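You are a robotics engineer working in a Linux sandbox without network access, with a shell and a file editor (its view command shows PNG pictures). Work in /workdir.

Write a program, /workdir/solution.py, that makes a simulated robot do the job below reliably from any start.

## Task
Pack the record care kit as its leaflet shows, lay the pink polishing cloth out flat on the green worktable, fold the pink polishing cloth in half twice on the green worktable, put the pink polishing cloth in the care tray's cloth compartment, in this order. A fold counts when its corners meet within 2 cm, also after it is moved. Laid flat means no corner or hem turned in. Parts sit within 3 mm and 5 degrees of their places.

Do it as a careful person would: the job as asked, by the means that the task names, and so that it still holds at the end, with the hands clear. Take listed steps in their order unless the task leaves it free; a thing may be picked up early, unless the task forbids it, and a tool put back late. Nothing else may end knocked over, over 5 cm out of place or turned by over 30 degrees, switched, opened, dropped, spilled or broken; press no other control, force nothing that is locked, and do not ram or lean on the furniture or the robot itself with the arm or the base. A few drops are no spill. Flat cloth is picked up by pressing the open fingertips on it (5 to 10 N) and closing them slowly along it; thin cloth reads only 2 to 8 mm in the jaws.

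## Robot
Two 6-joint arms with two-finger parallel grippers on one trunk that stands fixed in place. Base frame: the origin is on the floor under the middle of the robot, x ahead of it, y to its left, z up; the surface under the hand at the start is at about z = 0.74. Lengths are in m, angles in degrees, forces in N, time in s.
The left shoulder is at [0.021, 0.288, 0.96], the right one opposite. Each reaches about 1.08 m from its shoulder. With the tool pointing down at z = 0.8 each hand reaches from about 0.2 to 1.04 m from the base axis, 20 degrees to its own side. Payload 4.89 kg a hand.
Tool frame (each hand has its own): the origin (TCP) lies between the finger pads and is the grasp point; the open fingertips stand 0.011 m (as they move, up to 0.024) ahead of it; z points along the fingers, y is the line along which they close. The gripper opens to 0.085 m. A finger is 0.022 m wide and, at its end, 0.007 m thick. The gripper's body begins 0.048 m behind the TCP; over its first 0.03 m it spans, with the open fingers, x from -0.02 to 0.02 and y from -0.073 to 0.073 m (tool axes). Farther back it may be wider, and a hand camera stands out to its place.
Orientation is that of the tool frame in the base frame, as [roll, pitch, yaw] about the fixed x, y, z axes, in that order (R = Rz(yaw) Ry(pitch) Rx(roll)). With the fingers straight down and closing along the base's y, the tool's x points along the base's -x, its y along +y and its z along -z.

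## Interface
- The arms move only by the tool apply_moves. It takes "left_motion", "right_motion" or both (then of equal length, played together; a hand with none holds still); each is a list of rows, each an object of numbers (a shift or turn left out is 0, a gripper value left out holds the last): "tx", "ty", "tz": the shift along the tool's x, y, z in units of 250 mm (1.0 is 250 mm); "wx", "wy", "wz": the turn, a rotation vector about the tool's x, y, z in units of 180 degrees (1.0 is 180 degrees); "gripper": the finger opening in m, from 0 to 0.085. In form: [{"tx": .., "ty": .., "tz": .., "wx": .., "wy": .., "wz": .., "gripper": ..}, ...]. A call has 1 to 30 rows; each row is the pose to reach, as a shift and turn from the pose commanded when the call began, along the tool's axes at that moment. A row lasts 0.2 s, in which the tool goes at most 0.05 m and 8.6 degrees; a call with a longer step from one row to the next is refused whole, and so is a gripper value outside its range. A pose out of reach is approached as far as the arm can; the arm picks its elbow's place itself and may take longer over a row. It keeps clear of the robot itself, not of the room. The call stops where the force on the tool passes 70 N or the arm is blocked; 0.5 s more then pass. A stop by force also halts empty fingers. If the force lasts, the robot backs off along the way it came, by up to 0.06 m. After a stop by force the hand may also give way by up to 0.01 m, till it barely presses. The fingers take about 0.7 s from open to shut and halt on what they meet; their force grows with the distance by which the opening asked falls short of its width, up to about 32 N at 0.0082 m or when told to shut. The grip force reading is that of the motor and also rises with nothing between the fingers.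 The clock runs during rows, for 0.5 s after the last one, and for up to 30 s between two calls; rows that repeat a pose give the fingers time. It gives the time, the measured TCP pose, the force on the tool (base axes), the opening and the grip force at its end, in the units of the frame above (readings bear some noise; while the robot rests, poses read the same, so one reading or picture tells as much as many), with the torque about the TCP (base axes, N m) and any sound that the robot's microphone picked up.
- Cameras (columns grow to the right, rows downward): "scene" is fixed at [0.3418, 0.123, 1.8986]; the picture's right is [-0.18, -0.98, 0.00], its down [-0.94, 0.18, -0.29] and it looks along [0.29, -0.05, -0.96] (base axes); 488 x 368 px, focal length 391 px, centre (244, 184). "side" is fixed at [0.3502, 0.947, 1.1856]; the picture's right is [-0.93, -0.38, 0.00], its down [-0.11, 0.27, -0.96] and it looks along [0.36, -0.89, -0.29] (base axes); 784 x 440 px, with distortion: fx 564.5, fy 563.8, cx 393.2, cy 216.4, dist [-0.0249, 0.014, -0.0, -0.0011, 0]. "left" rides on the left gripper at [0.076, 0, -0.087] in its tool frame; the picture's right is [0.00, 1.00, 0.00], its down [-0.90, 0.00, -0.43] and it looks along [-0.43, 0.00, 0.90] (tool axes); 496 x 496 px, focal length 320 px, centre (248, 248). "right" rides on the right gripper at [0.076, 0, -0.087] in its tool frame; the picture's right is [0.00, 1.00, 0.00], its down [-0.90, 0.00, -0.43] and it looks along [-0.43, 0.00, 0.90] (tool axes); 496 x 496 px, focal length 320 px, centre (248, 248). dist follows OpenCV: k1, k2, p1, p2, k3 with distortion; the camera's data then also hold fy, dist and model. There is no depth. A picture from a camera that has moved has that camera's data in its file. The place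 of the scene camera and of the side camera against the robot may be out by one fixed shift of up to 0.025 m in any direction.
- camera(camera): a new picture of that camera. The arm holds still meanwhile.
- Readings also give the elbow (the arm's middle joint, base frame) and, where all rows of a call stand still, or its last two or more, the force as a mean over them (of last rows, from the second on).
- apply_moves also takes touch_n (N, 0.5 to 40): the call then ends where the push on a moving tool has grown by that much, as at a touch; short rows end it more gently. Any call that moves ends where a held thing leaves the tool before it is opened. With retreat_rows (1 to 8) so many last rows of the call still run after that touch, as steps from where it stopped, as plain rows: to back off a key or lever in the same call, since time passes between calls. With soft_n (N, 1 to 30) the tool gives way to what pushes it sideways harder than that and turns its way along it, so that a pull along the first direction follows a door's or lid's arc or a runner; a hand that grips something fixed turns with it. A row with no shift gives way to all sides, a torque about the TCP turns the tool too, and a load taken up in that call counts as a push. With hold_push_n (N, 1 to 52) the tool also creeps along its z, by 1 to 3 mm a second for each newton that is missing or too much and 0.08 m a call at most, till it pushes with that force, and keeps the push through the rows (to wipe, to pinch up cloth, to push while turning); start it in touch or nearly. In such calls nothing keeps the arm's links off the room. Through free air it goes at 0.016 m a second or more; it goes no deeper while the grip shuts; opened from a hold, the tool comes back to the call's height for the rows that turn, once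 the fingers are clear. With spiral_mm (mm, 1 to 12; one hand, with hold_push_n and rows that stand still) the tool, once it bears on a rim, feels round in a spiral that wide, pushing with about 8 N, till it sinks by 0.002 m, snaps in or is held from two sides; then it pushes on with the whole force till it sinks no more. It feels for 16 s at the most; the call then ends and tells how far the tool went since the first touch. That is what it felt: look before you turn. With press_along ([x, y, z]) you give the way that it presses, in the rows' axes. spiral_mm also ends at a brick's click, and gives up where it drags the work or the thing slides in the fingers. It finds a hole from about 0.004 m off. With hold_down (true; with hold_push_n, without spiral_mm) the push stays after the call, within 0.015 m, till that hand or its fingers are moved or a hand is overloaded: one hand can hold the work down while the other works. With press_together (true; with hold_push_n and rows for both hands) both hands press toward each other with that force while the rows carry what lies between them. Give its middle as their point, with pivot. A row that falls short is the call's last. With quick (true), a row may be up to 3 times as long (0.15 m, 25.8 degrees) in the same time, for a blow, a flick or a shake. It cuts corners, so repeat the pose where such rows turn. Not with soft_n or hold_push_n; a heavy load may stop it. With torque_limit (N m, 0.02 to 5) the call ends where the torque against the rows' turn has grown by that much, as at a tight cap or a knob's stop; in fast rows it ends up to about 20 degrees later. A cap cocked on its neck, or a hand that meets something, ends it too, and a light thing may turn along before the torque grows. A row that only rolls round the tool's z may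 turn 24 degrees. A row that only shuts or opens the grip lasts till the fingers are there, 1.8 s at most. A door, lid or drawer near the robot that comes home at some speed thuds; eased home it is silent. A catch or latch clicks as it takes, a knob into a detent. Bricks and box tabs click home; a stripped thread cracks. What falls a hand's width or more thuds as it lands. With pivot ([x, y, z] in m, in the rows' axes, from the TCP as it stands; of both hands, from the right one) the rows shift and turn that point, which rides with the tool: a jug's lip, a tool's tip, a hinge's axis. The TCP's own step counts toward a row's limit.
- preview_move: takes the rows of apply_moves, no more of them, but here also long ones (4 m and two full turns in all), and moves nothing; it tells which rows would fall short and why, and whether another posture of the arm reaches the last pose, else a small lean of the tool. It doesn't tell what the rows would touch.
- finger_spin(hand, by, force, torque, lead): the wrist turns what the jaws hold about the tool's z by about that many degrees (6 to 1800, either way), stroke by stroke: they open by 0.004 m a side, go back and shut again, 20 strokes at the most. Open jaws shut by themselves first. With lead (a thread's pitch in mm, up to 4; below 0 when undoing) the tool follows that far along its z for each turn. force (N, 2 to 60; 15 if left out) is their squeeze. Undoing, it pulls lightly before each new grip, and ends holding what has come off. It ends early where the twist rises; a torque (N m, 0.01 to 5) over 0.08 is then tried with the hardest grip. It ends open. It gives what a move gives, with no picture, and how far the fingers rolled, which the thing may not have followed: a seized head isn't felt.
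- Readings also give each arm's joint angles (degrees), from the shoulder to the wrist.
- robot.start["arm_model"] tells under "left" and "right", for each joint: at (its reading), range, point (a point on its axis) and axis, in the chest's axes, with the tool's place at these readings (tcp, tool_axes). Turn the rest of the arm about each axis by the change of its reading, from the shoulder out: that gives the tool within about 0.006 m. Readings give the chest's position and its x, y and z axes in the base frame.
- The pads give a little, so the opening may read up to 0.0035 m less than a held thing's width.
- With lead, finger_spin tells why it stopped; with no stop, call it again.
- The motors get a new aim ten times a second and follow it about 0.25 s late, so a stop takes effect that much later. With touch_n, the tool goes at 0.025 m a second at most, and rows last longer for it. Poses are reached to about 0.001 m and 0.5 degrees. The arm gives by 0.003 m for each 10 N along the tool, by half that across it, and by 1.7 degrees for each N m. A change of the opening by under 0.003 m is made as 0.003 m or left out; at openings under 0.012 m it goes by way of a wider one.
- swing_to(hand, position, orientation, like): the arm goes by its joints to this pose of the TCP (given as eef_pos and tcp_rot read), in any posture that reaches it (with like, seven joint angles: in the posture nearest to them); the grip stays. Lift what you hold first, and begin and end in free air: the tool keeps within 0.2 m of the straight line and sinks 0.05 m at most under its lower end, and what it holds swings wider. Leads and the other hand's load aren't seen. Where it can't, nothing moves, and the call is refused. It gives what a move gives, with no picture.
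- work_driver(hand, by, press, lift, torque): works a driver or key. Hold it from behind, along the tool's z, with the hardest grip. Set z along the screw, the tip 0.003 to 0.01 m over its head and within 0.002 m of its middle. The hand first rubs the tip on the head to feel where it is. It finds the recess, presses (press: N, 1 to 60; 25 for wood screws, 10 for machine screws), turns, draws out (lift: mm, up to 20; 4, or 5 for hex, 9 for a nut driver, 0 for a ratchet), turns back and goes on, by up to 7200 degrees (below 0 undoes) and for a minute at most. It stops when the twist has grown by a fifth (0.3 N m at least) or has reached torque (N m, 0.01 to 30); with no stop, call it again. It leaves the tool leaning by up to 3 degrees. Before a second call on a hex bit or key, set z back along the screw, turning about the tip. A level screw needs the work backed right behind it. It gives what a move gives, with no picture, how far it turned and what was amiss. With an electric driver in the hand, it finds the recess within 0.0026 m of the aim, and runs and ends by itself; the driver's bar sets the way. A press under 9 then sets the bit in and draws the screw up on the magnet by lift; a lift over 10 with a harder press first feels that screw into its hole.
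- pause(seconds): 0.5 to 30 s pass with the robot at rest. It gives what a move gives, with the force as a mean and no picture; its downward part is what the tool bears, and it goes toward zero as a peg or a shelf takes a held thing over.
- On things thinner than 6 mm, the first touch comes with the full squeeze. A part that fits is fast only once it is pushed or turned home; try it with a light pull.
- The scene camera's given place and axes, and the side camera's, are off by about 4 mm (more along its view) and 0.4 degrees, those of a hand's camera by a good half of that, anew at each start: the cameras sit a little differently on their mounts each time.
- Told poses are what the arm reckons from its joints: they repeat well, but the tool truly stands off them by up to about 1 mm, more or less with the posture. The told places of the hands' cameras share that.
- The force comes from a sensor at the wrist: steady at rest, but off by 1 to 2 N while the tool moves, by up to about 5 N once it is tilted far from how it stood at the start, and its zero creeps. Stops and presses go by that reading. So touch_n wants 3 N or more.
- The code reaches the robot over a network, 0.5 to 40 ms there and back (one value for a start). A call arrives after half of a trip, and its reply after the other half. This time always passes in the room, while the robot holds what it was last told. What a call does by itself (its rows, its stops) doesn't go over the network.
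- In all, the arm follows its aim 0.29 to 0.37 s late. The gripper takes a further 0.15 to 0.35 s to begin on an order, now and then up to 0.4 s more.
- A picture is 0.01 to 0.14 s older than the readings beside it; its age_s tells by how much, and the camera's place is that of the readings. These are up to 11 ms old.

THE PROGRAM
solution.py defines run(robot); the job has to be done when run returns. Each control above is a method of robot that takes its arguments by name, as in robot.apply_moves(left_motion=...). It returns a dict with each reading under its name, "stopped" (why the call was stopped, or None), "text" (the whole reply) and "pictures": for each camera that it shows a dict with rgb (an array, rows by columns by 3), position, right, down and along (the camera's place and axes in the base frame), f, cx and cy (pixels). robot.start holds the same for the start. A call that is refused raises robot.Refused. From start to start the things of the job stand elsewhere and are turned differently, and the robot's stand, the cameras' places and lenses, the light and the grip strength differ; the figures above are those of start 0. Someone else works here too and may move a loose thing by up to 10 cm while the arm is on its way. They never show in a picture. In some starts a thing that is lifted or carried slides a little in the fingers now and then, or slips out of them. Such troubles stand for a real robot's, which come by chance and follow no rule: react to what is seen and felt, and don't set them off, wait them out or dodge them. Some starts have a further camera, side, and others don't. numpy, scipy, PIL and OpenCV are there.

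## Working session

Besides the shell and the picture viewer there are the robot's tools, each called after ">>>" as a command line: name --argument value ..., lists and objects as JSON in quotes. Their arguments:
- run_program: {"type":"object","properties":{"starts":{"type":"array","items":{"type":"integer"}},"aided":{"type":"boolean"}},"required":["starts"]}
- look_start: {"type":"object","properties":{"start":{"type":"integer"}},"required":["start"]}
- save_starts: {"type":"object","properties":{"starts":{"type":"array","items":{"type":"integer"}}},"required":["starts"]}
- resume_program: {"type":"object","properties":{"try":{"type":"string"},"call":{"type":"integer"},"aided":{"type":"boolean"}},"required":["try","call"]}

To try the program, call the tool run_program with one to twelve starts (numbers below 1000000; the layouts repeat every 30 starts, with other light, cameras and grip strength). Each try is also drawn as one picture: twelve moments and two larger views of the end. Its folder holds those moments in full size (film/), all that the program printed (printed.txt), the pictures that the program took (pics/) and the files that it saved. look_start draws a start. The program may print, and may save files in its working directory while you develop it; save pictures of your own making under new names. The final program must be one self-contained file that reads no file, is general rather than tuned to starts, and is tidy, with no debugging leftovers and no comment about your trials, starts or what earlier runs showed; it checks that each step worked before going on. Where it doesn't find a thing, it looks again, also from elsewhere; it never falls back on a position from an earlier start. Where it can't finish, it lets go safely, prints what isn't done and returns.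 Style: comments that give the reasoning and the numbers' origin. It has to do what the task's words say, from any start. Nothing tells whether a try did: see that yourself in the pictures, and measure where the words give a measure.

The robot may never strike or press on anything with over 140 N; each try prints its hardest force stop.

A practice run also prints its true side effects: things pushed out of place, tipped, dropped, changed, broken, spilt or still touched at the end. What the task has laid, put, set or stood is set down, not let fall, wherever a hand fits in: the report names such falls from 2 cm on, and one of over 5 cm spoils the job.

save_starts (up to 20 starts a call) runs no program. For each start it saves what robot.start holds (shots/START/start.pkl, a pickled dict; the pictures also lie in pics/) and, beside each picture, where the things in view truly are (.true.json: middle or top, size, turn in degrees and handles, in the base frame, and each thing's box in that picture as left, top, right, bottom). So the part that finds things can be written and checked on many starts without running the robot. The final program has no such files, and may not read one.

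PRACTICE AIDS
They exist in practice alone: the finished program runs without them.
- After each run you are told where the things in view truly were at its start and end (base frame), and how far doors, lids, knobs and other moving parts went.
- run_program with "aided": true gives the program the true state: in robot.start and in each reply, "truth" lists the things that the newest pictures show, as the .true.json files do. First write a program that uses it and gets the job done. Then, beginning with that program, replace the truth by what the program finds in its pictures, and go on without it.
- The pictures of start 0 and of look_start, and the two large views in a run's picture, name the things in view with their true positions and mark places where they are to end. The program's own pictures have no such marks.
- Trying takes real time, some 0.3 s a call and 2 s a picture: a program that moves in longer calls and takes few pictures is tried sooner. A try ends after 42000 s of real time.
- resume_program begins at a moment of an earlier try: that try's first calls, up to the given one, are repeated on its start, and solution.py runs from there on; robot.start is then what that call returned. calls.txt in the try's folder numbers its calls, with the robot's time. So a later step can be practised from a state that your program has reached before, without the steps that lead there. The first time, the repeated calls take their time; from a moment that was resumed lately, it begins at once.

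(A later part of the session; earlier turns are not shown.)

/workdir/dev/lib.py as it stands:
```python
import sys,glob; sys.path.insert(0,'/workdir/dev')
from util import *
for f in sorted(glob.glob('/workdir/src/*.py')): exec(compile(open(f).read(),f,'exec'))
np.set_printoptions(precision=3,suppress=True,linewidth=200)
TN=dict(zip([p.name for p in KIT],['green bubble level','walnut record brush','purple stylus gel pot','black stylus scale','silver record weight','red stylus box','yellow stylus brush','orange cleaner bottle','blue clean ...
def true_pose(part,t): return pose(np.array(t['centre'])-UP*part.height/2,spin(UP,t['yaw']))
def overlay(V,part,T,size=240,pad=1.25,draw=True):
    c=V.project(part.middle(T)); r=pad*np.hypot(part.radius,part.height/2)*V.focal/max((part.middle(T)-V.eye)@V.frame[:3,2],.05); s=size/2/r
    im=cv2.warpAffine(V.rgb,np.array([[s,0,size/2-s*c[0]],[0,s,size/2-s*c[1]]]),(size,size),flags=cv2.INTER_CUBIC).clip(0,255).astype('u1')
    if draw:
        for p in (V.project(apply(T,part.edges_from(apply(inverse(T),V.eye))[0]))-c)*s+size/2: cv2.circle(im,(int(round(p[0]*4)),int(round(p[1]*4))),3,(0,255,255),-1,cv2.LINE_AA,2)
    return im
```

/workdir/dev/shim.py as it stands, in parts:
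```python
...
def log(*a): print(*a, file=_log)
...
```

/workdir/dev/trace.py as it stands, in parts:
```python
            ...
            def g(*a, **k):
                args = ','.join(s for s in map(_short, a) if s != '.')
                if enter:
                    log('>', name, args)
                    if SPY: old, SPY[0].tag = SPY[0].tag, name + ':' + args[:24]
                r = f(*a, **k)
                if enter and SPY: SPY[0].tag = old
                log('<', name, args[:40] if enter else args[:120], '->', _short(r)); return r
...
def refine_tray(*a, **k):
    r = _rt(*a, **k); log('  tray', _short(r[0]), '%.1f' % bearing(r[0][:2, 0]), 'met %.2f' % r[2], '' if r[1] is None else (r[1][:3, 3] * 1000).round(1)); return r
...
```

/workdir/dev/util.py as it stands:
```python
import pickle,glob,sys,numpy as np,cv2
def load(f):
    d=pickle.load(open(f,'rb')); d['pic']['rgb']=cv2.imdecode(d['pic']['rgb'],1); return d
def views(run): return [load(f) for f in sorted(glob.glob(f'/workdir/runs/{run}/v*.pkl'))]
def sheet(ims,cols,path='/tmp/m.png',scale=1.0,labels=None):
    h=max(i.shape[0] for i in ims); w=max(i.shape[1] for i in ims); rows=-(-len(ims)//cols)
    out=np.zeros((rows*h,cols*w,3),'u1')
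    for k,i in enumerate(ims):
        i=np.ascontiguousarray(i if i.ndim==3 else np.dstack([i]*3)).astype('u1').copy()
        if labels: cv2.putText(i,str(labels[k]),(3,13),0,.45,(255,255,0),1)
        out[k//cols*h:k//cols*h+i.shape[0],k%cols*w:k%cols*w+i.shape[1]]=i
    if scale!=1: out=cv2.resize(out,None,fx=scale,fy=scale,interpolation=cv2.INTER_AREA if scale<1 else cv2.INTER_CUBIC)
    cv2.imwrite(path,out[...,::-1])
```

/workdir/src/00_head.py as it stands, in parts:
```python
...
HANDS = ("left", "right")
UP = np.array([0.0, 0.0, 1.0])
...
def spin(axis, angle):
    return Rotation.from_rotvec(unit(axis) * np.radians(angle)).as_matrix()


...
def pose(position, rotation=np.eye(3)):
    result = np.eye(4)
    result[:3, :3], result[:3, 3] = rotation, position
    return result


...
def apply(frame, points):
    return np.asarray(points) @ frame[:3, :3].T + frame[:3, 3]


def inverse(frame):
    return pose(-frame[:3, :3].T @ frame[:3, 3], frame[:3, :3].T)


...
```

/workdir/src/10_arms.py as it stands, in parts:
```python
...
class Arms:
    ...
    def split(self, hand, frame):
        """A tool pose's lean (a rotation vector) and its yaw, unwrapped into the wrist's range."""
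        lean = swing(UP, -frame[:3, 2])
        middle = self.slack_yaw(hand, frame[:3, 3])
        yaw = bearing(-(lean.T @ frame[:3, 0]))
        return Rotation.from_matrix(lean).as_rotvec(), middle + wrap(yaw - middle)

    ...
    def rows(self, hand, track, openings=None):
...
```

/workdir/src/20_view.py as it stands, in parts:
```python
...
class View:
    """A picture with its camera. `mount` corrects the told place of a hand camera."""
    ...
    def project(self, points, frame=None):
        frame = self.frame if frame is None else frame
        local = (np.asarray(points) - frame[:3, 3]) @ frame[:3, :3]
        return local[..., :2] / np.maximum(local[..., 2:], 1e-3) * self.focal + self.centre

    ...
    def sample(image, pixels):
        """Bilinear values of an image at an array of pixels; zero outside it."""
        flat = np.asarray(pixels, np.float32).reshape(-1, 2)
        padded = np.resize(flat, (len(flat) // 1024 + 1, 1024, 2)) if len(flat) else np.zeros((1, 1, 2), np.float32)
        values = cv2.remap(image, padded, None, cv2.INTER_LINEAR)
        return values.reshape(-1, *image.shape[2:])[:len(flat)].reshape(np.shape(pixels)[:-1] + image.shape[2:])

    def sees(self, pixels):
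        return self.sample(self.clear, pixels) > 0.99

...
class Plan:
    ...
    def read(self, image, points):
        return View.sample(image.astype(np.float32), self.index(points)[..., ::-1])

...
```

```bash
cd /workdir; grep -H -A8 -E "RESULT|GIVEUP|CRASH" runs/014_*/log.txt | cut -c1-330; cat > dev/lg.sh <<'E'
#!/bin/bash
# compact log view: lg.sh run from to
sed -n "${2:-1},${3:-9999}p" /workdir/runs/$1/log.txt | sed -e 's/real [0-9]*\/[0-9]* //' -e "s/{'quick': True}/Q/" -e 's/  */ /g' | cut -c1-${W:-200}
E
chmod +x dev/lg.sh; dev/lg.sh 014_start0 1 110
```

```text
runs/014_start0/log.txt:RESULT parts not seated: []
--
runs/014_start12/log.txt:GIVEUP the stylus brush could not be packed
runs/014_start12/log.txt- [248] pic v060 scene 
runs/014_start12/log.txt:RESULT parts not seated: [('stylus brush', [0.38, -0.032, 0.774], 0), ('orange bottle', [0.38, -0.335, 0.776], 0), ('blue bottle', [0.466, 0.149, 0.788], 0), ('spindle adapter', [0.38, -0.26, 0.765], 0)]
--
runs/014_start13/log.txt:GIVEUP there is no room to take the blue bottle
runs/014_start13/log.txt- [191] pic v057 scene pick:blue bottle
runs/014_start13/log.txt:RESULT parts not seated: [('blue bottle', [0.69, -0.156, 0.773], 90), ('spindle adapter', [0.48, -0.36, 0.765], 0)]
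--
runs/014_start8/log.txt:GIVEUP the record weight could not be packed
runs/014_start8/log.txt- [148] pic v039 scene 
runs/014_start8/log.txt:RESULT parts not seated: [('record weight', [0.322, -0.013, 0.766], 17), ('stylus box', [0.42, -0.128, 0.762], 0), ('stylus brush', [0.43, -0.082, 0.774], 0), ('orange bottle', [0.43, -0.385, 0.776], 0), ('blue bottle', [0.428, 0.098, 0.758], 90), ('spindle adapter', [0.43, -0.31, 0.765], 0)]
> take_stock 
 [1] apply 8 Q t 2.3 ('l', [0.3995, 0.5992, 1.0502], [-179.8, 0.1, 180.0], [-0.2, 0.5, -0.5], 0.0853) ('r', [0.5735, -0.3407, 1.0593], [179.9, -11.9, -179.9], [-1.5, 0.2, 0.2], 0.0853)
 [2] apply 2 Q t 3.5 ('r', [0.5736, -0.3405, 1.0593], [179.9, -11.9, -179.9], [-1.0, 0.3, 0.4], 0.0853)
 [3] pic v001 right take_stock:
 [4] apply 4 Q t 5.0 ('r', [0.5737, -0.1697, 1.0591], [179.9, -12.0, -179.9], [-0.8, 0.2, 0.6], 0.0853)
 [5] pic v002 right take_stock:
 [6] apply 4 Q t 6.8 ('r', [0.5736, 0.0003, 1.059], [179.9, -12.0, -179.9], [-0.3, 0.9, 0.3], 0.0853)
 [7] pic v003 right take_stock:
 tray T[ 0.6805 -0.1976 0. ]/0 -89.8 met 0.64 
< track_tray (.,.,.) -> True
> calibrate right,(.,.,.)
 [8] apply 7 Q t 9.3 ('r', [0.6739, -0.3213, 0.9003], [-180.0, 0.1, 80.4], [-0.1, 0.9, -0.2], 0.0853)
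 [9] pic v004 right calibrate:right,(.,.,.)
 [10] apply 7 Q t 11.5 ('r', [0.7205, -0.2781, 0.9501], [179.9, 0.0, -174.6], [0.1, -0.9, 1.1], 0.0853)
 [11] pic v005 right calibrate:right,(.,.,.)
 [12] apply 7 Q t 13.6 ('r', [0.6664, -0.2448, 0.8898], [-180.0, -0.2, -69.7], [0.6, 0.8, 0.2], 0.0853)
 [13] pic v006 right calibrate:right,(.,.,.)
 tray T[ 0.678 -0.2 0. ]/0 -90.0 met 0.62 [-1.8 0.9 -0.8]
 tray T[ 0.6777 -0.1996 0. ]/0 -89.9 met 0.63 
 tray T[ 0.6782 -0.2 0. ]/0 -90.0 met 0.63 
 tray T[ 0.6778 -0.2003 0. ]/0 -90.1 met 0.54 
< calibrate right,(.,.,.) -> None
 fit bubble level 2.06 T[ 0.449 -0.0932 0.749 ]/0 [1. 0.8 0. ] 0
 fit gel pot 2.31 T[ 0.5338 -0.2311 0.749 ]/0 [0.8 0.9 0. ] 0
 fit stylus box 1.84 T[ 0.5219 -0.1342 0.749 ]/0 [ 0.9 0.8 -0.2] 0
 fit stylus brush 1.71 T[ 0.541 -0.0791 0.749 ]/0 [ 1. 0.9 -0.5] 0
 fit orange bottle 0.35 T[ 0.4699 -0.1799 0.7429]/19 [-68.9 204.5 -7.3] 0
 fit orange bottle 0.29 T[ 0.4786 -0.1791 0.7603]/98 [-78.2 203.3 -19.5] 0
 fit orange bottle 0.43 T[ 0.4706 -0.2676 0.7426]/16 [-57.9 124.7 -7.2] 0
 fit orange bottle 0.41 T[ 0.4342 -0.2606 0.7614]/103 [-69.2 124.5 -20.7] 0
 fit orange bottle 0.38 T[ 0.4671 -0.1798 0.74 ]/0 [-62.9 205.2 -8.8] 0
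 fit orange bottle 0.29 T[ 0.4786 -0.1791 0.7603]/98 [-78.2 203.3 -19.5] 0
 fit orange bottle 1.86 T[ 0.5311 -0.3843 0.749 ]/0 [1.1 0.7 0.2] 0
 fit blue bottle 1.91 T[0.4487 0.0684 0.74 ]/0 [ 0.7 1.4 -0.8] 0
 fit spindle adapter 1.99 T[ 0.5311 -0.3093 0.749 ]/0 [1.1 0.7 0. ] 0
 fit record brush 1.91 T[ 0.4627 -0.2201 0.749 ]/0 [0.7 0.9 0. ] 0
 fit record weight 1.67 T[ 0.466 -0.0287 0.749 ]/0 [1. 1.3 0. ] 0
 fit stylus scale 1.82 T[ 0.4662 -0.3644 0.749 ]/0 [ 1.2 0.6 -0.5] 0
< search_parts (bubble level,record brush,gel pot,stylus scale,record weight,stylus box),(.,.,.),T[ 0.678 -0.2 0. ]/0,{} -> {gel pot,bubble level,spindle adapter,record brush,blue bottle,orange bottle
< take_stock -> None
> pack bubble level
> look_over bubble level
 [14] apply 7 Q t 19.7 ('r', [0.5421, -0.1143, 0.929], [180.0, -12.0, -179.9], [-0.4, 0.0, 0.7], 0.0853)
 [15] pic v007 right look_over:bubble level
 tray T[ 0.6784 -0.2002 0. ]/0 -89.9 met 0.70 
< track_tray (.) -> True
 fit bubble level 2.12 T[ 0.4492 -0.0929 0.749 ]/0 [1.2 1.1 0. ] 0
< look_over bubble level -> .
> pick bubble level
< choose_grasp bubble level,T[ 0.4492 -0.0929 0.749 ]/0 -> (T[0. 0. 0.0352]/180,0.032,0.048)
 [17] apply 5 Q t 21.6 ('r', [0.4493, -0.0934, 0.8043], [-179.9, 0.2, -148.7], [0.5, 0.1, 0.7], 0.0479)
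 [18] pic v008 right pick:bubble level
 fit bubble level 2.12 T[ 0.4492 -0.0923 0.749 ]/0 [1.2 1.7 0. ] 0
 [19] apply 1 t 22.7 ('r', [0.4496, -0.0925, 0.797], [-179.9, 0.2, -148.7], [-0.4, -0.3, 0.5], 0.0479)
 [20] apply 2 {'touch_n': 5} t 23.9 ('r', [0.4495, -0.0923, 0.7841], [-179.9, 0.2, -148.7], [0.4, 0.2, 0.5], 0.0479)
 [21] apply 1 t 26.1 ('r', [0.4494, -0.0923, 0.7841], [-179.9, 0.2, -148.7], [0.7, 0.2, 0.6], 0.0313)
< pick bubble level -> T[0. 0. 0.0352]/180
> insert bubble level,T[0. 0. 0.0352]/180
 [22] apply 18 t 30.4 ('r', [0.6165, -0.38, 0.8304], [179.7, 0.2, 90.3], [0.2, 0.2, 0.7], 0.0313)
< carry bubble level,T[0. 0. 0.0352]/180,T[ 0.6166 -0.3793 0.7902]/180 -> True
 [23] pic v009 right insert:bubble level,T[0. 0.
 tray T[ 0.6783 -0.201 0. ]/0 -89.9 met 0.71 
< track_tray (.),((bubble level,T[ 0.6166 -0.3793 0.795 ]/0)) -> True
 [24] apply 3 t 31.8 ('r', [0.6166, -0.3801, 0.8053], [-179.9, 0.1, 90.0], [-0.1, 0.0, 0.6], 0.0313)
 [25] apply 4 {'touch_n': 4} t 33.1 stopped in row 4 (right hand): the force on the tool changed by as much as was asked; the commanded pose now lies on the row's line, as far along as the tool got ('
 [26] apply 3 {'hold_push_n': 8, 'spiral_mm': 5} t 37.5 stopped in row 3 (right hand): it sank and bears again, or is held from two sides; the commanded pose is now the measured one ('r', [0.6147, -0.
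 [27] apply 1 t 38.8 ('r', [0.6147, -0.3814, 0.7904], [-178.9, 0.0, 89.9], [0.3, 0.7, 0.4], 0.0392)
 [28] apply 5 t 40.5 ('r', [0.6156, -0.3817, 0.89], [-179.0, 0.0, 89.9], [0.0, 0.0, 0.1], 0.0392)
 [29] pic v010 right insert:bubble level,T[0. 0.
 tray T[ 0.6779 -0.2007 0. ]/0 -90.1 met 0.72 
< track_tray (.) -> True
< is_seated bubble level,(.) -> True
< insert bubble level,T[0. 0. 0.0352]/180 -> True
< pack bubble level -> None
> pack record brush
> look_over record brush
 [30] apply 6 Q t 42.5 ('r', [0.5601, -0.216, 0.9291], [-179.8, -11.8, -179.9], [-1.0, -0.7, 0.7], 0.0392)
 [31] pic v011 right look_over:record brush
 tray T[ 0.678 -0.1998 0. ]/0 -90.1 met 0.63 
< track_tray (.) -> True
 fit record brush 1.77 T[ 0.4572 -0.2183 0.7515]/17 [-0.6 0.7 1.8] 0
< look_over record brush -> .
> pick record brush
< choose_grasp record brush,T[ 0.4572 -0.2183 0.7515]/17 -> (T[0. 0. 0.037]/180,0.034,0.05)
 [33] apply 8 Q t 45.0 ('r', [0.4742, -0.2263, 0.8129], [-165.1, -8.2, 93.3], [-0.9, 1.4, 0.8], 0.05)
 [34] pic v012 right pick:record brush
 fit record brush 1.80 T[ 0.4633 -0.2208 0.749 ]/0 [1.3 0.2 0. ] 0
 [35] apply 2 t 46.3 ('r', [0.4746, -0.2266, 0.8904], [-165.2, -8.2, 93.4], [-0.7, 0.3, 1.4], 0.05)
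< choose_grasp record brush,T[ 0.4633 -0.2208 0.749 ]/0 -> (T[0. 0. 0.037]/180,0.034,0.05)
 [37] apply 4 Q t 47.9 ('r', [0.4627, -0.2205, 0.8137], [179.9, 0.1, 95.0], [-0.2, -0.5, 0.2], 0.05)
 [38] pic v013 right pick:record brush
 fit record brush 1.73 T[ 0.4632 -0.2206 0.749 ]/0 [1.2 0.4 0. ] 0
 [39] apply 1 t 49.0 ('r', [0.4639, -0.2209, 0.8061], [179.9, 0.1, 95.0], [0.2, -0.4, 0.7], 0.05)
 [40] apply 3 {'touch_n': 5} t 50.5 ('r', [0.4633, -0.2204, 0.7861], [179.9, 0.1, 95.0], [-0.1, 0.4, 1.2], 0.05)
 [41] apply 1 t 52.7 ('r', [0.4633, -0.2204, 0.786], [179.9, 0.1, 95.0], [0.0, 0.1, 1.1], 0.0338)
< pick record brush -> T[0. 0. 0.037]/180
> insert record brush,T[0. 0. 0.037]/180
 [42] apply 8 t 55.0 ('r', [0.6165, -0.2858, 0.832], [-179.9, -0.2, 90.0], [-0.7, -0.6, 0.0], 0.0338)
< carry record brush,T[0. 0. 0.037]/180,T[ 0.6157 -0.2857 0.792 ]/180 -> True
 [43] pic v014 right insert:record brush,T[0. 0. 
 tray T[ 0.678 -0.2008 0. ]/0 -90.1 met 0.66 
< track_tray (.),((record brush,T[ 0.6157 -0.2857 0.795 ]/0)) -> True
 [44] apply 3 t 56.4 ('r', [0.6158, -0.2868, 0.8066], [179.8, -0.1, 90.0], [-1.1, -0.3, -0.2], 0.0338)
 [45] apply 4 {'touch_n': 4} t 58.1 stopped in row 4 (right hand): the force on the tool changed by as much as was asked; the commanded pose now lies on the row's line, as far along as the tool got ('
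 [46] apply 1 t 59.9 ('r', [0.6159, -0.2867, 0.7931], [179.8, -0.1, 89.9], [0.0, 0.3, 1.3], 0.041)
 [47] apply 5 t 61.6 ('r', [0.6157, -0.2866, 0.8908], [179.8, -0.1, 89.9], [-0.1, 0.0, 0.3], 0.041)
 [48] pic v015 right insert:record brush,T[0. 0. 
 tray T[ 0.6782 -0.2006 0. ]/0 -90.2 met 0.65 
< track_tray (.) -> True
< is_seated record brush,(.) -> True
```

```bash
cd /workdir; cat > dev/ins.py <<'E'
import re,sys,ast,numpy as np
np.set_printoptions(precision=1,suppress=True)
for run in sys.argv[1:]:
    print(run); L=open(run+'/log.txt').read().split('\n'); name=None
    for i,l in enumerate(L):
        if l.startswith('> insert'): name=l[9:].split(',')[0]; rows=[]
        m=re.search(r"\('r', .*?\], [\d.]+\)",l)
        if name and m and ('touch_n' in l or 'spiral' in l):
            r=ast.literal_eval(m.group(0)); rows.append((r,'stopped' in l,l))
        if l.startswith('< insert') and name:
            if rows:
                a=rows[0][0]; s='  %-16s first z %.4f f %s stop %d'%(name,a[1][2],np.array(a[3]),rows[0][1])
                if len(rows)>1: b=rows[1][0]; s+='  spiral d %s rot %s -> %s f %s'%((np.array(b[1])-a[1])*1000,a[2],b[2],b[3])
                print(s,l[-6:])
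            else: print('  ',name,'no descent',l[-6:])
            name=None
E
python dev/ins.py runs/014_*; grep -A1 spiral runs/014_start0/log.txt | head -3
```

```text
runs/014_start0
  bubble level     first z 0.7998 f [ 0.6 -0.2  2. ] stop 1  spiral d [-2.2 -1.5 -9.4] rot [-179.9, 0.1, 90.0] -> [-178.9, 0.0, 89.9] f [-0.2, 0.6, 0.6] > True
  record brush     first z 0.7930 f [-0.9  0.1  0.9] stop 1 > True
  gel pot          first z 0.7955 f [-0.6  0.   1.6] stop 1  spiral d [-2.8 -6.3 -4.8] rot [179.9, -0.3, -150.3] -> [-179.7, -0.3, -149.9] f [5.9, -0.8, 7.8] > True
  stylus scale     first z 0.7976 f [0.3 0.  1.3] stop 1  spiral d [ 0.3 -0.2 -9.2] rot [-179.5, 0.1, 89.6] -> [179.9, 0.1, 89.2] f [0.6, -0.2, 1.2] > True
  record weight    first z 0.8075 f [ 0.3 -0.7 -2.9] stop 1  spiral d [ 2.9  1.3 -6.5] rot [-180.0, -0.1, 179.0] -> [-179.7, -0.5, 177.7] f [-0.3, -0.8, -2.6] > True
  stylus box       first z 0.8020 f [-0.6 -1.3  1.6] stop 1  spiral d [-0.7 -1.8 -9.9] rot [179.9, 0.1, 179.1] -> [-180.0, 0.1, 179.1] f [-0.6, -0.7, 1.3] > True
  stylus brush     first z 0.8090 f [ 0.1 -0.7  0.5] stop 1  spiral d [ -0.1  -1.8 -10.1] rot [-180.0, 0.0, 134.0] -> [179.9, 0.1, 134.0] f [-0.2, -0.4, 0.9] > True
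  orange bottle    first z 0.7971 f [-0.1 -0.4  2.7] stop 0 > True
  blue bottle      first z 0.8196 f [ 0.2 -0.7 -0.1] stop 0 > True
  spindle adapter  first z 0.7897 f [ 0.7 -1.4  0. ] stop 0 > True
  blue bottle      first z 0.8196 f [-0.2 -0.6  1. ] stop 0 > True
runs/014_start12
  bubble level     first z 0.7905 f [-0.3 -0.5  0.1] stop 1 > True
  record brush     first z 0.7955 f [ 0.6  0.5 -0.8] stop 1  spiral d [-4.7 -3.3 -6. ] rot [179.7, 0.3, 94.5] -> [179.4, -0.3, 94.9] f [3.3, -2.1, 6.3] > True
  gel pot          first z 0.7892 f [-0.3  0.6  1.7] stop 1 > True
  stylus scale     first z 0.8003 f [0.3 0.3 0.1] stop 1  spiral d [ 0.   1.1 -9.9] rot [-179.9, -0.4, -85.3] -> [180.0, 0.7, -84.9] f [-0.5, -0.4, 0.8] > True
  record weight    first z 0.7980 f [ 0.4  0.  -3.3] stop 0 > True
  stylus box       first z 0.7919 f [-0.3  0.   0.8] stop 1 > True
   stylus brush no descent  False
   stylus brush no descent  False
   stylus brush no descent  False
   stylus brush no descent  False
   stylus brush no descent  False
   stylus brush no descent  False
   stylus brush no descent  False
   stylus brush no descent  False
runs/014_start13
  bubble level     first z 0.7929 f [0.1 0.3 0.8] stop 1 > True
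  record brush     first z 0.7997 f [ 0.1  0.2 -1.2] stop 1  spiral d [  3.4   2.2 -10. ] rot [180.0, 0.4, 89.9] -> [-179.5, 0.7, 90.6] f [-3.6, 2.8, 5.6] > True
  gel pot          first z 0.7937 f [ 0.2 -1.1  0.2] stop 1  spiral d [-0.4 -1.6 -5.7] rot [-179.6, 0.5, -149.7] -> [178.0, 0.3, -149.1] f [-0.1, 0.9, 0.7] > True
  stylus scale     first z 0.7920 f [-0.2  0.4  0.3] stop 1 > True
   record weight no descent  False
  record weight    first z 0.7985 f [-0.2  0.4 -2.8] stop 1 > True
  stylus box       first z 0.7919 f [-0.5  0.2  1.3] stop 0 > True
  stylus brush     first z 0.7996 f [-0.4  0.   1.5] stop 0 > True
  orange bottle    first z 0.7973 f [-0.2 -0.4  1.9] stop 0 > True
   blue bottle no descent  False
runs/014_start8
  bubble level     first z 0.7906 f [-0.3 -0.2  0.8] stop 1 > True
  record brush     first z 0.7932 f [-0.4 -0.6  0.9] stop 1 > True
  gel pot          first z 0.7944 f [0.2 0.3 0.5] stop 1  spiral d [-5.9  2.1 -4.8] rot [180.0, 0.0, -150.4] -> [-179.8, 0.0, -150.3] f [-2.1, -6.8, 7.4] > True
  stylus scale     first z 0.7952 f [ 0.  -0.8  1.1] stop 1  spiral d [-1.3 -1.8 -7.4] rot [-180.0, 0.0, 89.2] -> [-180.0, 0.1, 89.2] f [0.0, -0.3, 1.0] > True
 [26] apply 3 {'hold_push_n': 8, 'spiral_mm': 5} real 26/158 t 37.5 stopped in row 3 (right hand): it sank and bears again, or is held from two sides; the commanded pose is now the measured one ('r', [0.6147, -0.3814, 0.7904], [-178.9, 0.0, 89.9], [-0.2, 0.6, 0.6], 0.0313) the right tool went since the first touch: [-0.0022, -0.0014, -0.0095] stopped in row 3 (right hand): it sank and bears again, or is held from two sides; the commanded pose is now the measured one
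 [27] apply 1  real 8/166 t 38.8  ('r', [0.6147, -0.3814, 0.7904], [-178.9, 0.0, 89.9], [0.3, 0.7, 0.4], 0.0392)
--
```

```bash
cd /workdir; n=$(grep -n "> pack record weight" runs/014_start8/log.txt | head -1 | cut -d: -f1); W=330 dev/lg.sh 014_start8 $n $((n+36)); echo ======; n=$(grep -n "> pack stylus brush" runs/014_start12/log.txt | head -1 | cut -d: -f1); W=330 dev/lg.sh 014_start12 $n $((n+50))
```

```text
> pack record weight
> look_over record weight
 [76] apply 6 Q t 120.1 ('r', [0.4185, -0.0477, 0.9294], [-179.9, -11.9, -180.0], [0.5, -0.6, 0.1], 0.0428)
 [77] pic v023 right look_over:record weight
 tray T[ 0.5709 -0.1957 0. ]/0 -90.9 met 0.43 
< track_tray (.) -> True
 fit record weight 1.01 T[ 0.3296 -0.0159 0.7781]/167 [ 5.6 0.9 -6.4] 17
< look_over record weight -> .
> pick record weight
< choose_grasp record weight,T[ 0.3296 -0.0159 0.7781]/167 -> (T[ 0.0026 -0.0007 0.0158]/40,0.05689,0.073)
 [79] apply 5 Q t 121.9 ('r', [0.3697, -0.0117, 0.8019], [179.9, -45.0, -179.2], [0.7, -0.8, -0.2], 0.0727)
 [80] pic v024 right pick:record weight
 fit record weight 0.97 T[ 0.3289 -0.0149 0.7745]/169 [ 5.1 1.4 -10.1] 17
 [81] apply 1 t 122.8 ('r', [0.3633, -0.0104, 0.7937], [-178.0, -44.5, 179.4], [0.3, -0.3, -0.1], 0.0727)
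 [82] apply 5 {'touch_n': 5} t 125.4 stopped in row 5 (right hand): the force on the tool changed by as much as was asked; the commanded pose now lies on the row's line, as far along as the tool got ('r', [0.337, -0.0111, 0.7666], [-177.8, -44.5, 179.3], [0.1, -0.1, 1.5], 0.0727) stopped in row 5 (right hand): the force on the t
 [83] apply 1 t 126.2 ('r', [0.3372, -0.0113, 0.7667], [-178.0, -44.5, 179.3], [0.1, -0.2, 0.7], 0.0727)
 [84] apply 5 t 127.9 ('r', [0.3646, -0.0104, 0.89], [-178.1, -44.3, 179.4], [0.5, -0.8, -0.6], 0.0727)
< pick record weight -> None
< pack record weight -> None
> pack record weight
> look_over record weight
 [85] apply 3 Q t 129.2 ('r', [0.4138, -0.0429, 0.9289], [179.8, -11.8, 179.6], [-0.1, -0.3, -0.6], 0.0727)
 [86] pic v025 right look_over:record weight
 tray T[ 0.5708 -0.196 0. ]/0 -90.9 met 0.66 
< track_tray (.) -> True
 fit record weight 0.99 T[ 0.3279 -0.0153 0.7732]/168 [ 5. 1.6 -11.4] 17
< look_over record weight -> .
> pick record weight
< choose_grasp record weight,T[ 0.3279 -0.0153 0.7732]/168 -> (T[ 0.0025 -0.0008 0.0151]/34,0.05715,0.073)
 [88] apply 5 Q t 131.0 ('r', [0.36, -0.0127, 0.8018], [179.9, -34.8, 178.9], [0.4, -0.8, 0.1], 0.0727)
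 [89] pic v026 right pick:record weight
 fit record weight 0.97 T[ 0.3271 -0.0143 0.7677]/166 [ 2. 2.2 -16.7] 17
 [90] apply 1 t 132.0 ('r', [0.3576, -0.0104, 0.7879], [-179.1, -41.2, 179.8], [0.4, -0.8, -0.2], 0.0727)
 [91] apply 5 {'touch_n': 5} t 134.1 stopped in row 4 (right hand): the force on the tool changed by as much as was asked; the commanded pose now lies on the row's line, as far along as the tool got ('r', [0.3395, -0.0104, 0.7671], [-179.1, -41.1, 179.8], [0.4, -0.4, 0.6], 0.0727) stopped in row 4 (right hand): the force on the 
 [92] apply 1 t 135.0 ('r', [0.3396, -0.0105, 0.7672], [-179.2, -41.1, 179.8], [0.1, -0.5, 0.0], 0.0727)
 [93] apply 5 t 136.7 ('r', [0.3665, -0.0101, 0.8896], [-179.3, -41.0, 179.8], [0.5, -0.5, -0.7], 0.0727)
< pick record weight -> None
======
> pack stylus brush
> look_over stylus brush
 [120] apply 4 Q t 157.4 ('r', [0.4452, -0.0464, 0.9293], [-179.9, -11.8, -180.0], [-0.1, -0.8, -1.2], 0.0326)
 [121] pic v036 right look_over:stylus brush
 tray T[ 0.5318 -0.2149 0. ]/0 94.8 met 0.80 
< track_tray (.) -> True
 fit stylus brush 2.04 T[ 0.3659 -0.0058 0.74 ]/0 [-0.1 1.2 -9.5] 0
< look_over stylus brush -> .
> pick stylus brush
< choose_grasp stylus brush,T[ 0.3659 -0.0058 0.74 ]/0 -> (T[0. 0. 0.0441]/180,0.018,0.034)
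 [123] apply 4 Q t 158.9 ('r', [0.3665, -0.0058, 0.8235], [-179.8, -0.1, -179.6], [-0.8, 0.4, 1.0], 0.0326)
 [124] pic v037 right pick:stylus brush
 fit stylus brush 2.01 T[ 0.3665 -0.0068 0.749 ]/0 [ 0.5 0.2 -0.5] 0
 [125] apply 1 t 159.8 ('r', [0.3668, -0.0069, 0.8257], [-179.9, -0.1, -179.6], [-0.3, 0.8, -0.1], 0.0326)
 [126] apply 4 {'touch_n': 5} t 161.7 ('r', [0.3677, -0.0068, 0.7932], [-179.8, -0.1, -179.6], [-0.3, 0.0, 0.5], 0.0326)
 [127] apply 1 t 163.1 ('r', [0.3677, -0.0067, 0.7933], [-179.9, -0.1, -179.6], [-0.8, -0.1, 0.4], 0.0179)
< pick stylus brush -> T[0. 0. 0.0441]/180
> insert stylus brush,T[0. 0. 0.0441]/180
 [128] apply 17 t 167.1 ('r', [0.461, -0.0463, 0.8388], [179.9, -0.3, -70.2], [-0.1, 0.2, 0.0], 0.0179)
< carry stylus brush,T[0. 0. 0.0441]/180,T[ 0.4596 -0.0463 0.7991]/180 -> True
 [129] pic v038 right insert:stylus brush,T[0. 0.
 tray T[ 0.5315 -0.2153 0. ]/0 94.7 met 0.24 
 tray T[ 0.5315 -0.2153 0. ]/0 94.8 met 0.24 
< track_tray (.),((stylus brush,T[ 0.4596 -0.0463 0.795 ]/0)) -> False
< insert stylus brush,T[0. 0. 0.0441]/180 -> False
> set_down stylus brush,T[0. 0. 0.0441]/180
 [131] apply 6 t 169.0 ('r', [0.3807, -0.0613, 0.8386], [179.9, -0.2, -70.3], [0.3, 0.5, -0.3], 0.0179)
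< carry stylus brush,T[0. 0. 0.0441]/180,T[ 0.3796 -0.0613 0.7931]/180 -> True
 [132] apply 2 t 170.0 ('r', [0.3804, -0.0615, 0.8044], [179.9, -0.3, -70.3], [-0.2, 0.2, 0.0], 0.0179)
 [133] apply 7 {'touch_n': 4} t 171.7 stopped in row 6 (right hand): the force on the tool changed by as much as was asked; the commanded pose now lies on the row's line, as far along as the tool got ('r', [0.38, -0.0613, 0.793], [179.9, -0.3, -70.3], [-0.3, -0.4, 1.0], 0.0179) stopped in row 6 (right hand): the force on the too
 [134] apply 1 t 172.8 ('r', [0.38, -0.0613, 0.793], [179.9, -0.3, -70.3], [0.3, -0.3, 0.7], 0.0326)
 [135] apply 5 t 174.4 ('r', [0.3798, -0.0617, 0.8903], [179.9, -0.3, -70.3], [0.2, -0.3, -0.2], 0.0326)
< set_down stylus brush,T[0. 0. 0.0441]/180 -> None
< pack stylus brush -> None
> pack stylus brush
> look_over stylus brush
 [136] apply 7 Q t 176.4 ('r', [0.4629, -0.0975, 0.9286], [179.7, -11.8, 179.8], [-0.6, 0.8, -1.0], 0.0326)
 [137] pic v039 right look_over:stylus brush
 tray T[ 0.5317 -0.2148 0. ]/0 94.8 met 0.76 
< track_tray (.) -> True
 fit stylus brush 1.96 T[ 0.3812 -0.0636 0.749 ]/0 [ 0.2 0.4 -0.5] 0
< look_over stylus brush -> .
> pick stylus brush
< choose_grasp stylus brush,T[ 0.3812 -0.0636 0.749 ]/0 -> (T[0. 0. 0.0441]/180,0.018,0.034)
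 [139] apply 4 Q t 177.9 ('r', [0.3809, -0.0636, 0.8324], [179.8, -0.2, -175.9], [-0.2, 0.0, -0.1], 0.0326)
 [140] pic v040 right pick:stylus brush
 fit stylus brush 1.98 T[ 0.3812 -0.0636 0.749 ]/0 [ 0.2 0.4 -0.5] 0
 [141] apply 1 t 178.8 ('r', [0.3819, -0.0637, 0.8259], [179.8, -0.2, -175.9], [0.3, -0.1, 0.7], 0.0326)
 [142] apply 4 {'touch_n': 5} t 180.7 ('r', [0.3814, -0.0638, 0.7933], [179.8, -0.2, -175.9], [0.4, 0.1, 0.7], 0.0326)
 [143] apply 1 t 182.1 ('r', [0.3814, -0.0637, 0.7933], [179.7, 0.3, -175.9], [0.1, -0.5, 1.0], 0.0173)
< pick stylus brush -> T[0. 0. 0.0441]/180
```

```bash
cd /workdir; n=$(grep -n "> pack blue bottle" runs/014_start13/log.txt | head -1 | cut -d: -f1); W=420 dev/lg.sh 014_start13 $n $((n+200)) | grep -v "^ fit\|^ tray" | head -50; echo =====;  n=$(grep -n "> pack record weight" runs/014_start13/log.txt | head -1 | cut -d: -f1); W=420 dev/lg.sh 014_start13 $n $((n+40)); echo ====;  n=$(grep -n "> all_seated" runs/014_start0/log.txt | head -1 | cut -d: -f1); W=200 dev/lg.sh 014_start0 $n $((n+34))
```

```text
> pack blue bottle
> look_over blue bottle
 [172] apply 6 Q t 217.7 ('r', [0.5826, -0.0236, 0.9298], [-179.9, -11.8, 179.8], [-0.1, -0.2, 0.2], 0.0308)
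 [173] pic v051 right look_over:blue bottle
< track_tray (.) -> True
< look_over blue bottle -> .
> pick blue bottle
< choose_grasp blue bottle,T[0.5149 0.0218 0.74 ]/0 -> (T[0. 0. 0.0648]/180,0.036,0.052)
 [175] apply 4 Q t 219.3 ('r', [0.516, 0.0218, 0.8677], [179.8, 0.0, -176.7], [0.0, -0.2, 0.0], 0.0516)
 [176] pic v052 right pick:blue bottle
 [177] apply 1 t 220.3 ('r', [0.5163, 0.0216, 0.8604], [179.9, 0.0, -176.7], [0.1, -0.1, 0.3], 0.0516)
 [178] apply 6 {'touch_n': 5} t 223.1 ('r', [0.5162, 0.022, 0.805], [179.9, 0.0, -176.7], [0.3, 0.0, 0.5], 0.0516)
 [179] apply 1 t 225.1 ('r', [0.5164, 0.0219, 0.8051], [179.9, 0.0, -176.7], [0.0, 0.0, 0.3], 0.0348)
< pick blue bottle -> T[0. 0. 0.0648]/180
> insert blue bottle,T[0. 0. 0.0648]/180
 [180] apply 14 t 228.3 stopped in row 13 (right hand): the held thing left the tool; the commanded pose is now the measured one ('r', [0.6703, -0.2667, 0.8601], [179.6, -0.2, -165.7], [0.1, 0.0, -0.5], 0.0276) stopped in row 13 (right hand): the held thing left the tool; the commanded pose is now the measured one
< carry blue bottle,T[0. 0. 0.0648]/180,T[ 0.6864 -0.2969 0.8198]/180 -> False
< insert blue bottle,T[0. 0. 0.0648]/180 -> False
> recover blue bottle
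 [181] apply 1 t 229.3 ('r', [0.6702, -0.2662, 0.8603], [179.7, -0.2, -165.7], [0.2, 0.0, 0.0], 0.0348)
 [182] apply 4 t 230.8 ('r', [0.6702, -0.2669, 0.9202], [179.7, -0.2, -165.7], [-0.1, -0.1, -0.2], 0.0348)
< recover blue bottle -> None
< pack blue bottle -> None
> pack blue bottle
> hunt blue bottle
 [183] apply 4 Q t 232.2 ('r', [0.5911, -0.3834, 1.059], [-179.9, -11.7, 179.9], [0.1, 0.3, 0.2], 0.0348)
 [184] pic v053 right hunt:blue bottle
 [185] apply 4 Q t 233.7 ('r', [0.5909, -0.213, 1.0586], [-179.8, -11.8, 180.0], [-0.3, -0.1, 0.6], 0.0348)
 [186] pic v054 right hunt:blue bottle
 [187] apply 4 Q t 235.3 ('r', [0.5909, -0.0432, 1.059], [-179.8, -11.8, 180.0], [-0.3, 0.2, 0.8], 0.0348)
 [188] pic v055 right hunt:blue bottle
< track_tray (.,.,.) -> True
< search_parts (blue bottle),(.,.,.),T[ 0.628 -0.2434 0. ]/0,{spindle adapter,bubble level,record brush,gel pot,stylus scale,recor -> {}
< search_parts (blue bottle),(.,.,.),T[ 0.628 -0.2434 0. ]/0,{spindle adapter,bubble level,record brush,gel pot,stylus scale,recor -> {blue bottle}
< hunt blue bottle -> None
> look_over blue bottle
 [189] apply 5 Q t 239.7 ('r', [0.7081, -0.1964, 0.9294], [-179.9, -11.8, 180.0], [-0.2, 0.3, 0.4], 0.0348)
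 [190] pic v056 right look_over:blue bottle
< track_tray (.) -> True
< look_over blue bottle -> .
> pick blue bottle
< choose_grasp blue bottle,T[ 0.6752 -0.11 0.7731]/91 -> None
GIVEUP there is no room to take the blue bottle
 [191] pic v057 scene pick:blue bottle
RESULT parts not seated: [('blue bottle', [0.69, -0.156, 0.773], 90), ('spindle adapter', [0.48, -0.36, 0.765], 0)]
=====
> pack record weight
> look_over record weight
 [91] apply 6 Q t 128.8 ('r', [0.4786, -0.1307, 0.9295], [-180.0, -12.1, 179.9], [-0.2, 0.4, 0.1], 0.0432)
 [92] pic v029 right look_over:record weight
 tray T[ 0.6283 -0.2436 0. ]/0 -89.4 met 0.44 
< track_tray (.) -> True
 fit record weight 1.98 T[ 0.3878 -0.1051 0.74 ]/0 [-1.2 1.9 -9. ] 0
< look_over record weight -> .
> pick record weight
< choose_grasp record weight,T[ 0.3878 -0.1051 0.74 ]/0 -> (T[0. 0. 0.0432]/180,0.032,0.048)
 [94] apply 5 Q t 130.7 ('r', [0.3865, -0.1051, 0.8114], [179.9, 0.1, 176.3], [-0.2, 0.5, 0.1], 0.048)
 [95] pic v030 right pick:record weight
 fit record weight 1.67 T[ 0.3891 -0.1064 0.749 ]/0 [0.1 0.6 0. ] 0
 [96] apply 1 t 131.6 ('r', [0.3886, -0.1067, 0.8135], [179.9, 0.1, 176.3], [-0.2, 0.5, -0.5], 0.048)
 [97] apply 3 {'touch_n': 5} t 133.1 ('r', [0.3881, -0.1069, 0.7923], [179.9, 0.1, 176.3], [-0.1, 0.3, 0.3], 0.048)
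 [98] apply 1 t 135.2 ('r', [0.3881, -0.107, 0.7924], [179.9, 0.1, 176.3], [0.7, 0.9, 0.2], 0.0316)
< pick record weight -> T[0. 0. 0.0432]/180
> insert record weight,T[0. 0. 0.0432]/180
 [99] apply 12 t 136.8 stopped in row 5 (right hand): the held thing left the tool; the commanded pose is now the measured one ('r', [0.4267, -0.139, 0.8586], [179.9, 0.0, 177.0], [-0.1, -0.2, -0.3], 0.022) stopped in row 5 (right hand): the held thing left the tool; the commanded pose is now the measured one
< carry record weight,T[0. 0. 0.0432]/180,T[ 0.627 -0.3077 0.7982]/180 -> False
< insert record weight,T[0. 0. 0.0432]/18 -> False
> recover record weight
 [100] apply 1 t 137.8 ('r', [0.4265, -0.1389, 0.8587], [179.9, 0.0, 177.0], [-0.3, 0.6, -0.5], 0.0291)
 [101] apply 4 t 139.3 ('r', [0.4264, -0.1389, 0.9187], [179.9, 0.1, 177.0], [-0.1, 0.5, -0.5], 0.0296)
< recover record weight -> None
< pack record weight -> None
> pack record weight
> hunt record weight
 [102] apply 5 Q t 140.9 ('r', [0.5918, -0.0442, 1.0587], [-179.9, -12.0, -179.8], [-0.2, 0.7, -0.1], 0.0296)
 [103] pic v031 right hunt:record weight
 [104] apply 4 Q t 142.4 ('r', [0.5921, -0.2141, 1.0588], [179.9, -11.9, -179.9], [-0.4, 0.7, 0.4], 0.0296)
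 [105] pic v032 right hunt:record weight
 [106] apply 4 Q t 143.9 ('r', [0.5921, -0.384, 1.0584], [179.9, -11.9, -179.9], [-0.2, 0.9, 0.4], 0.0296)
 [107] pic v033 right hunt:record weight
 tray T[ 0.628 -0.2436 0. ]/0 -89.5 met 0.78 
< track_tray (.,.,.) -> True
 fit record weight 1.59 T[ 0.389 -0.1054 0.749 ]/0 [0. 0.6 0. ] 0
 fit record weight 0.90 T[ 0.3932 -0.1063 0.7757]/171 [ 7. -1.2 -11.1] 0
 fit record weight 0.75 T[0.5188 0.0318 0.74 ]/0 [129.8 137.8 -9. ] 0
 fit record weight 0.34 T[0.5407 0.0404 0.7787]/92 [133.1 142.6 10.2] 0
 fit record weight 1.56 T[ 0.389 -0.1054 0.749 ]/0 [0. 0.6 0. ] 0
====
> all_seated 
 [178] apply 4 Q t 246.5 ('r', [0.7225, -0.2857, 0.9094], [-179.9, -12.2, -179.9], [-0.1, -0.4, -0.5], 0.0454)
 [179] pic v049 right all_seated:
 tray T[ 0.6779 -0.2018 0. ]/0 -90.8 met 0.52 
< track_tray (.) -> True
< is_seated bubble level,(.) -> False
< is_seated record brush,(.) -> True
< is_seated gel pot,(.) -> False
< is_seated stylus scale,(.) -> False
< is_seated record weight,(.) -> True
< is_seated stylus box,(.) -> True
< is_seated stylus brush,(.) -> False
< is_seated orange bottle,(.) -> False
< is_seated blue bottle,(.) -> False
< is_seated spindle adapter,(.) -> False
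 [180] apply 3 Q t 247.9 ('r', [0.6721, -0.2151, 0.9092], [-179.9, -12.1, -179.9], [-0.8, -0.8, 1.0], 0.0454)
 [181] pic v050 right all_seated:
 tray T[ 0.6742 -0.2018 0. ]/0 -91.1 met 0.69 
< track_tray (.) -> True
< is_seated bubble level,(.) -> False
< is_seated gel pot,(.) -> True
< is_seated stylus scale,(.) -> True
< is_seated stylus brush,(.) -> False
< is_seated orange bottle,(.) -> False
< is_seated blue bottle,(.) -> False
< is_seated spindle adapter,(.) -> True
 [182] apply 4 Q t 249.5 ('r', [0.7722, -0.356, 0.9088], [-180.0, -12.2, -179.9], [-0.7, 0.5, 0.3], 0.0454)
 [183] pic v051 right all_seated:
 tray T[ 0.6762 -0.203 0. ]/0 -90.7 met 0.57 
< track_tray (.) -> True
< is_seated bubble level,(.) -> True
< is_seated stylus brush,(.) -> True
< is_seated orange bottle,(.) -> True
< is_seated blue bottle,(.) -> False
< all_seated -> False
```

```bash
cd /workdir/dev; cat > sh.py <<'E'
import sys; from util import *
# sh.py cols scale run:n,n,n ...
cols=int(sys.argv[1]); sc=float(sys.argv[2]); ims=[];lab=[]
for a in sys.argv[3:]:
    r,ns=a.split(':')
    for n in ns.split(','):
        if '-' in n: rng=range(int(n.split('-')[0]),int(n.split('-')[1])+1)
        else: rng=[int(n)]
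        for k in rng:
            d=load(f'/workdir/runs/{r}/v{k:03d}.pkl'); ims.append(d['pic']['rgb']); lab.append(f"{r[4:]} v{k} {d['tag']}")
sheet(ims,cols,scale=sc,labels=lab)
E
python sh.py 3 1 014_start13:56 014_start12:38 014_start8:23,24 014_start0:49,51
```

```text
(no output)
```

View /tmp/m.png

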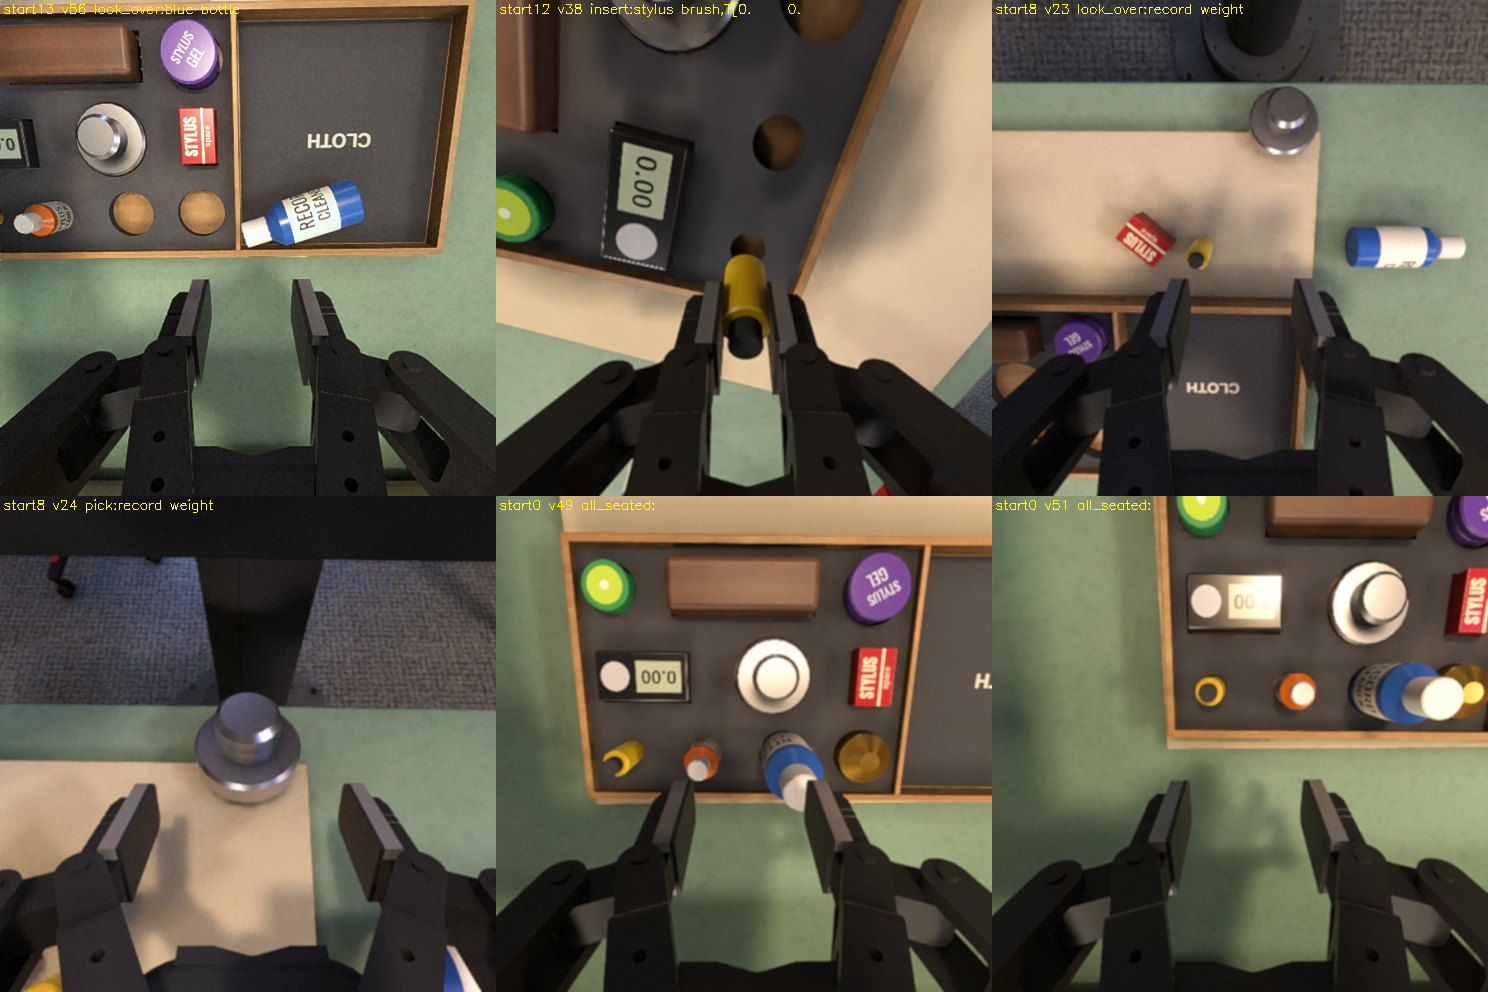

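```bash
cd /workdir/dev; cat >> lib.py <<'E'
def run_views(run):
    try: mount=pickle.load(open(f'/workdir/runs/{run}/mount.pkl','rb'))
    except Exception: mount={h:np.eye(4) for h in HANDS}
    out=[]
    for n,d in enumerate(views(run)):
        if d['camera'] not in HANDS: out.append(None); continue
        V=View(d['pic'],mount[d['camera']],d['last'][d['camera']+'_finger_gap']); V.d=d; V.tag=d['tag']; V.n=n+1; out.append(V)
    return out
def true_tray(V):
    t=V.d['all']['record care tray']; return pose([*t['centre'][:2],0],spin(UP,t['yaw']))
E
cat > g1.py <<'E'
from lib import *
# joint fit of tray geometry on the calibration views
runs=['014_start0','014_start8','014_start12','014_start13']
data=[]
for r in runs:
    vs=run_views(r)[:6]; T=true_tray(vs[0]); m=pickle.load(open(f'/workdir/runs/{r}/mount.pkl','rb'))['right']
    T,m,met=refine_tray(T,vs,mount=m); data.append((vs,T,m))
# profile of colour across each border, in the tray frame
import collections
def prof(x0,y0,dx,dy,along,z):
    out=[]
    for vs,T,m in data:
        for V in vs[3:6]:
            s=np.arange(-0.016,0.016,0.0002); a=np.linspace(*along,25)
            P=np.stack([x0+s[None]*dx+a[:,None]*abs(dy),y0+s[None]*dy+a[:,None]*abs(dx),np.full((25,len(s)),z)],-1)
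            px=V.project(apply(T,P)); ok=V.sees(px).all(1)
            if ok.sum()<6: continue
            eye=apply(inverse(T),V.eye); side=(eye[:2]-P[12,80,:2])@[dx,dy] 
            L=V.sample(V.light,px[ok]).mean(0); g=np.gradient(L@[1,0,-.3]); g=ndimage.gaussian_filter1d(g,1.5)
            pk=[i for i in range(1,len(g)-1) if abs(g[i])>=abs(g[i-1]) and abs(g[i])>abs(g[i+1]) and abs(g[i])>0.3*abs(g).max()]
            out.append((side,eye[2]-z,[('%+.1f%s'%(s[i]*1000,'^' if g[i]>0 else 'v')) for i in pk]))
    for o in sorted(out,key=lambda o:o[0]/o[1]): print('   slope %.2f'%(o[0]/o[1]),*o[2])
for name,a in dict(xend=(0.207,0,1,0,(-.08,.08)),ypos=(0,0.092,0,1,(-.02,.19)),yneg=(0,-0.092,0,1,(-.02,.19)),div=(-0.037,0,1,0,(-.08,.08))).items():
    print(name,a[:2]); prof(*a,0.773)
E
python g1.py
```

```text
xend (0.207, 0)
   slope -0.76 -4.2^
   slope -0.75 -9.4^ -3.8^ +1.0v
   slope -0.75 -10.0^ -4.6^ +0.4v
   slope -0.73 -9.4^ -4.0^ +1.0v
   slope -0.52 -4.2^
   slope -0.47 -4.0^ +1.0v
   slope -0.46 -3.6^ +1.6v
   slope -0.44 -3.8^ +1.2v
ypos (0, 0.092)
   slope -0.56 -3.0^
   slope -0.49 -3.0^ +2.4v
   slope -0.48 -3.0^ +2.2v
   slope -0.47 -2.6^ +2.6v
   slope -0.42 -3.0^ +1.4v
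   slope -0.41 -3.2^ +2.2v
   slope -0.40 -3.2^ +2.2v
   slope -0.39 -3.0^ +2.2v
   slope -0.38 -3.0^ +2.2v
   slope -0.38 -3.0^ +2.2v
   slope -0.37 -3.0^ +2.4v
   slope -0.22 -3.0^ +1.6v
yneg (0, -0.092)
   slope 0.35 +3.2v
   slope 0.44 -1.2^ +3.0v
   slope 0.44 -2.6^ +3.0v
   slope 0.46 -1.6^ +2.6v
   slope 0.46 +3.0v
   slope 0.48 -2.4^ +3.4v
   slope 0.50 +3.0v
   slope 0.50 +2.8v
   slope 0.53 +2.4v
div (-0.037, 0)
   slope 0.41 -1.6^ +2.0v
   slope 0.44 -1.8^ +1.8v
   slope 0.47 -1.8^ +1.8v
   slope 0.47 -1.6^ +2.0v
   slope 0.73 -1.4^ +2.4v
   slope 0.74 -1.4^ +2.4v
   slope 0.74 -1.4^ +2.0v
   slope 0.75 -1.8^ +2.0v
```

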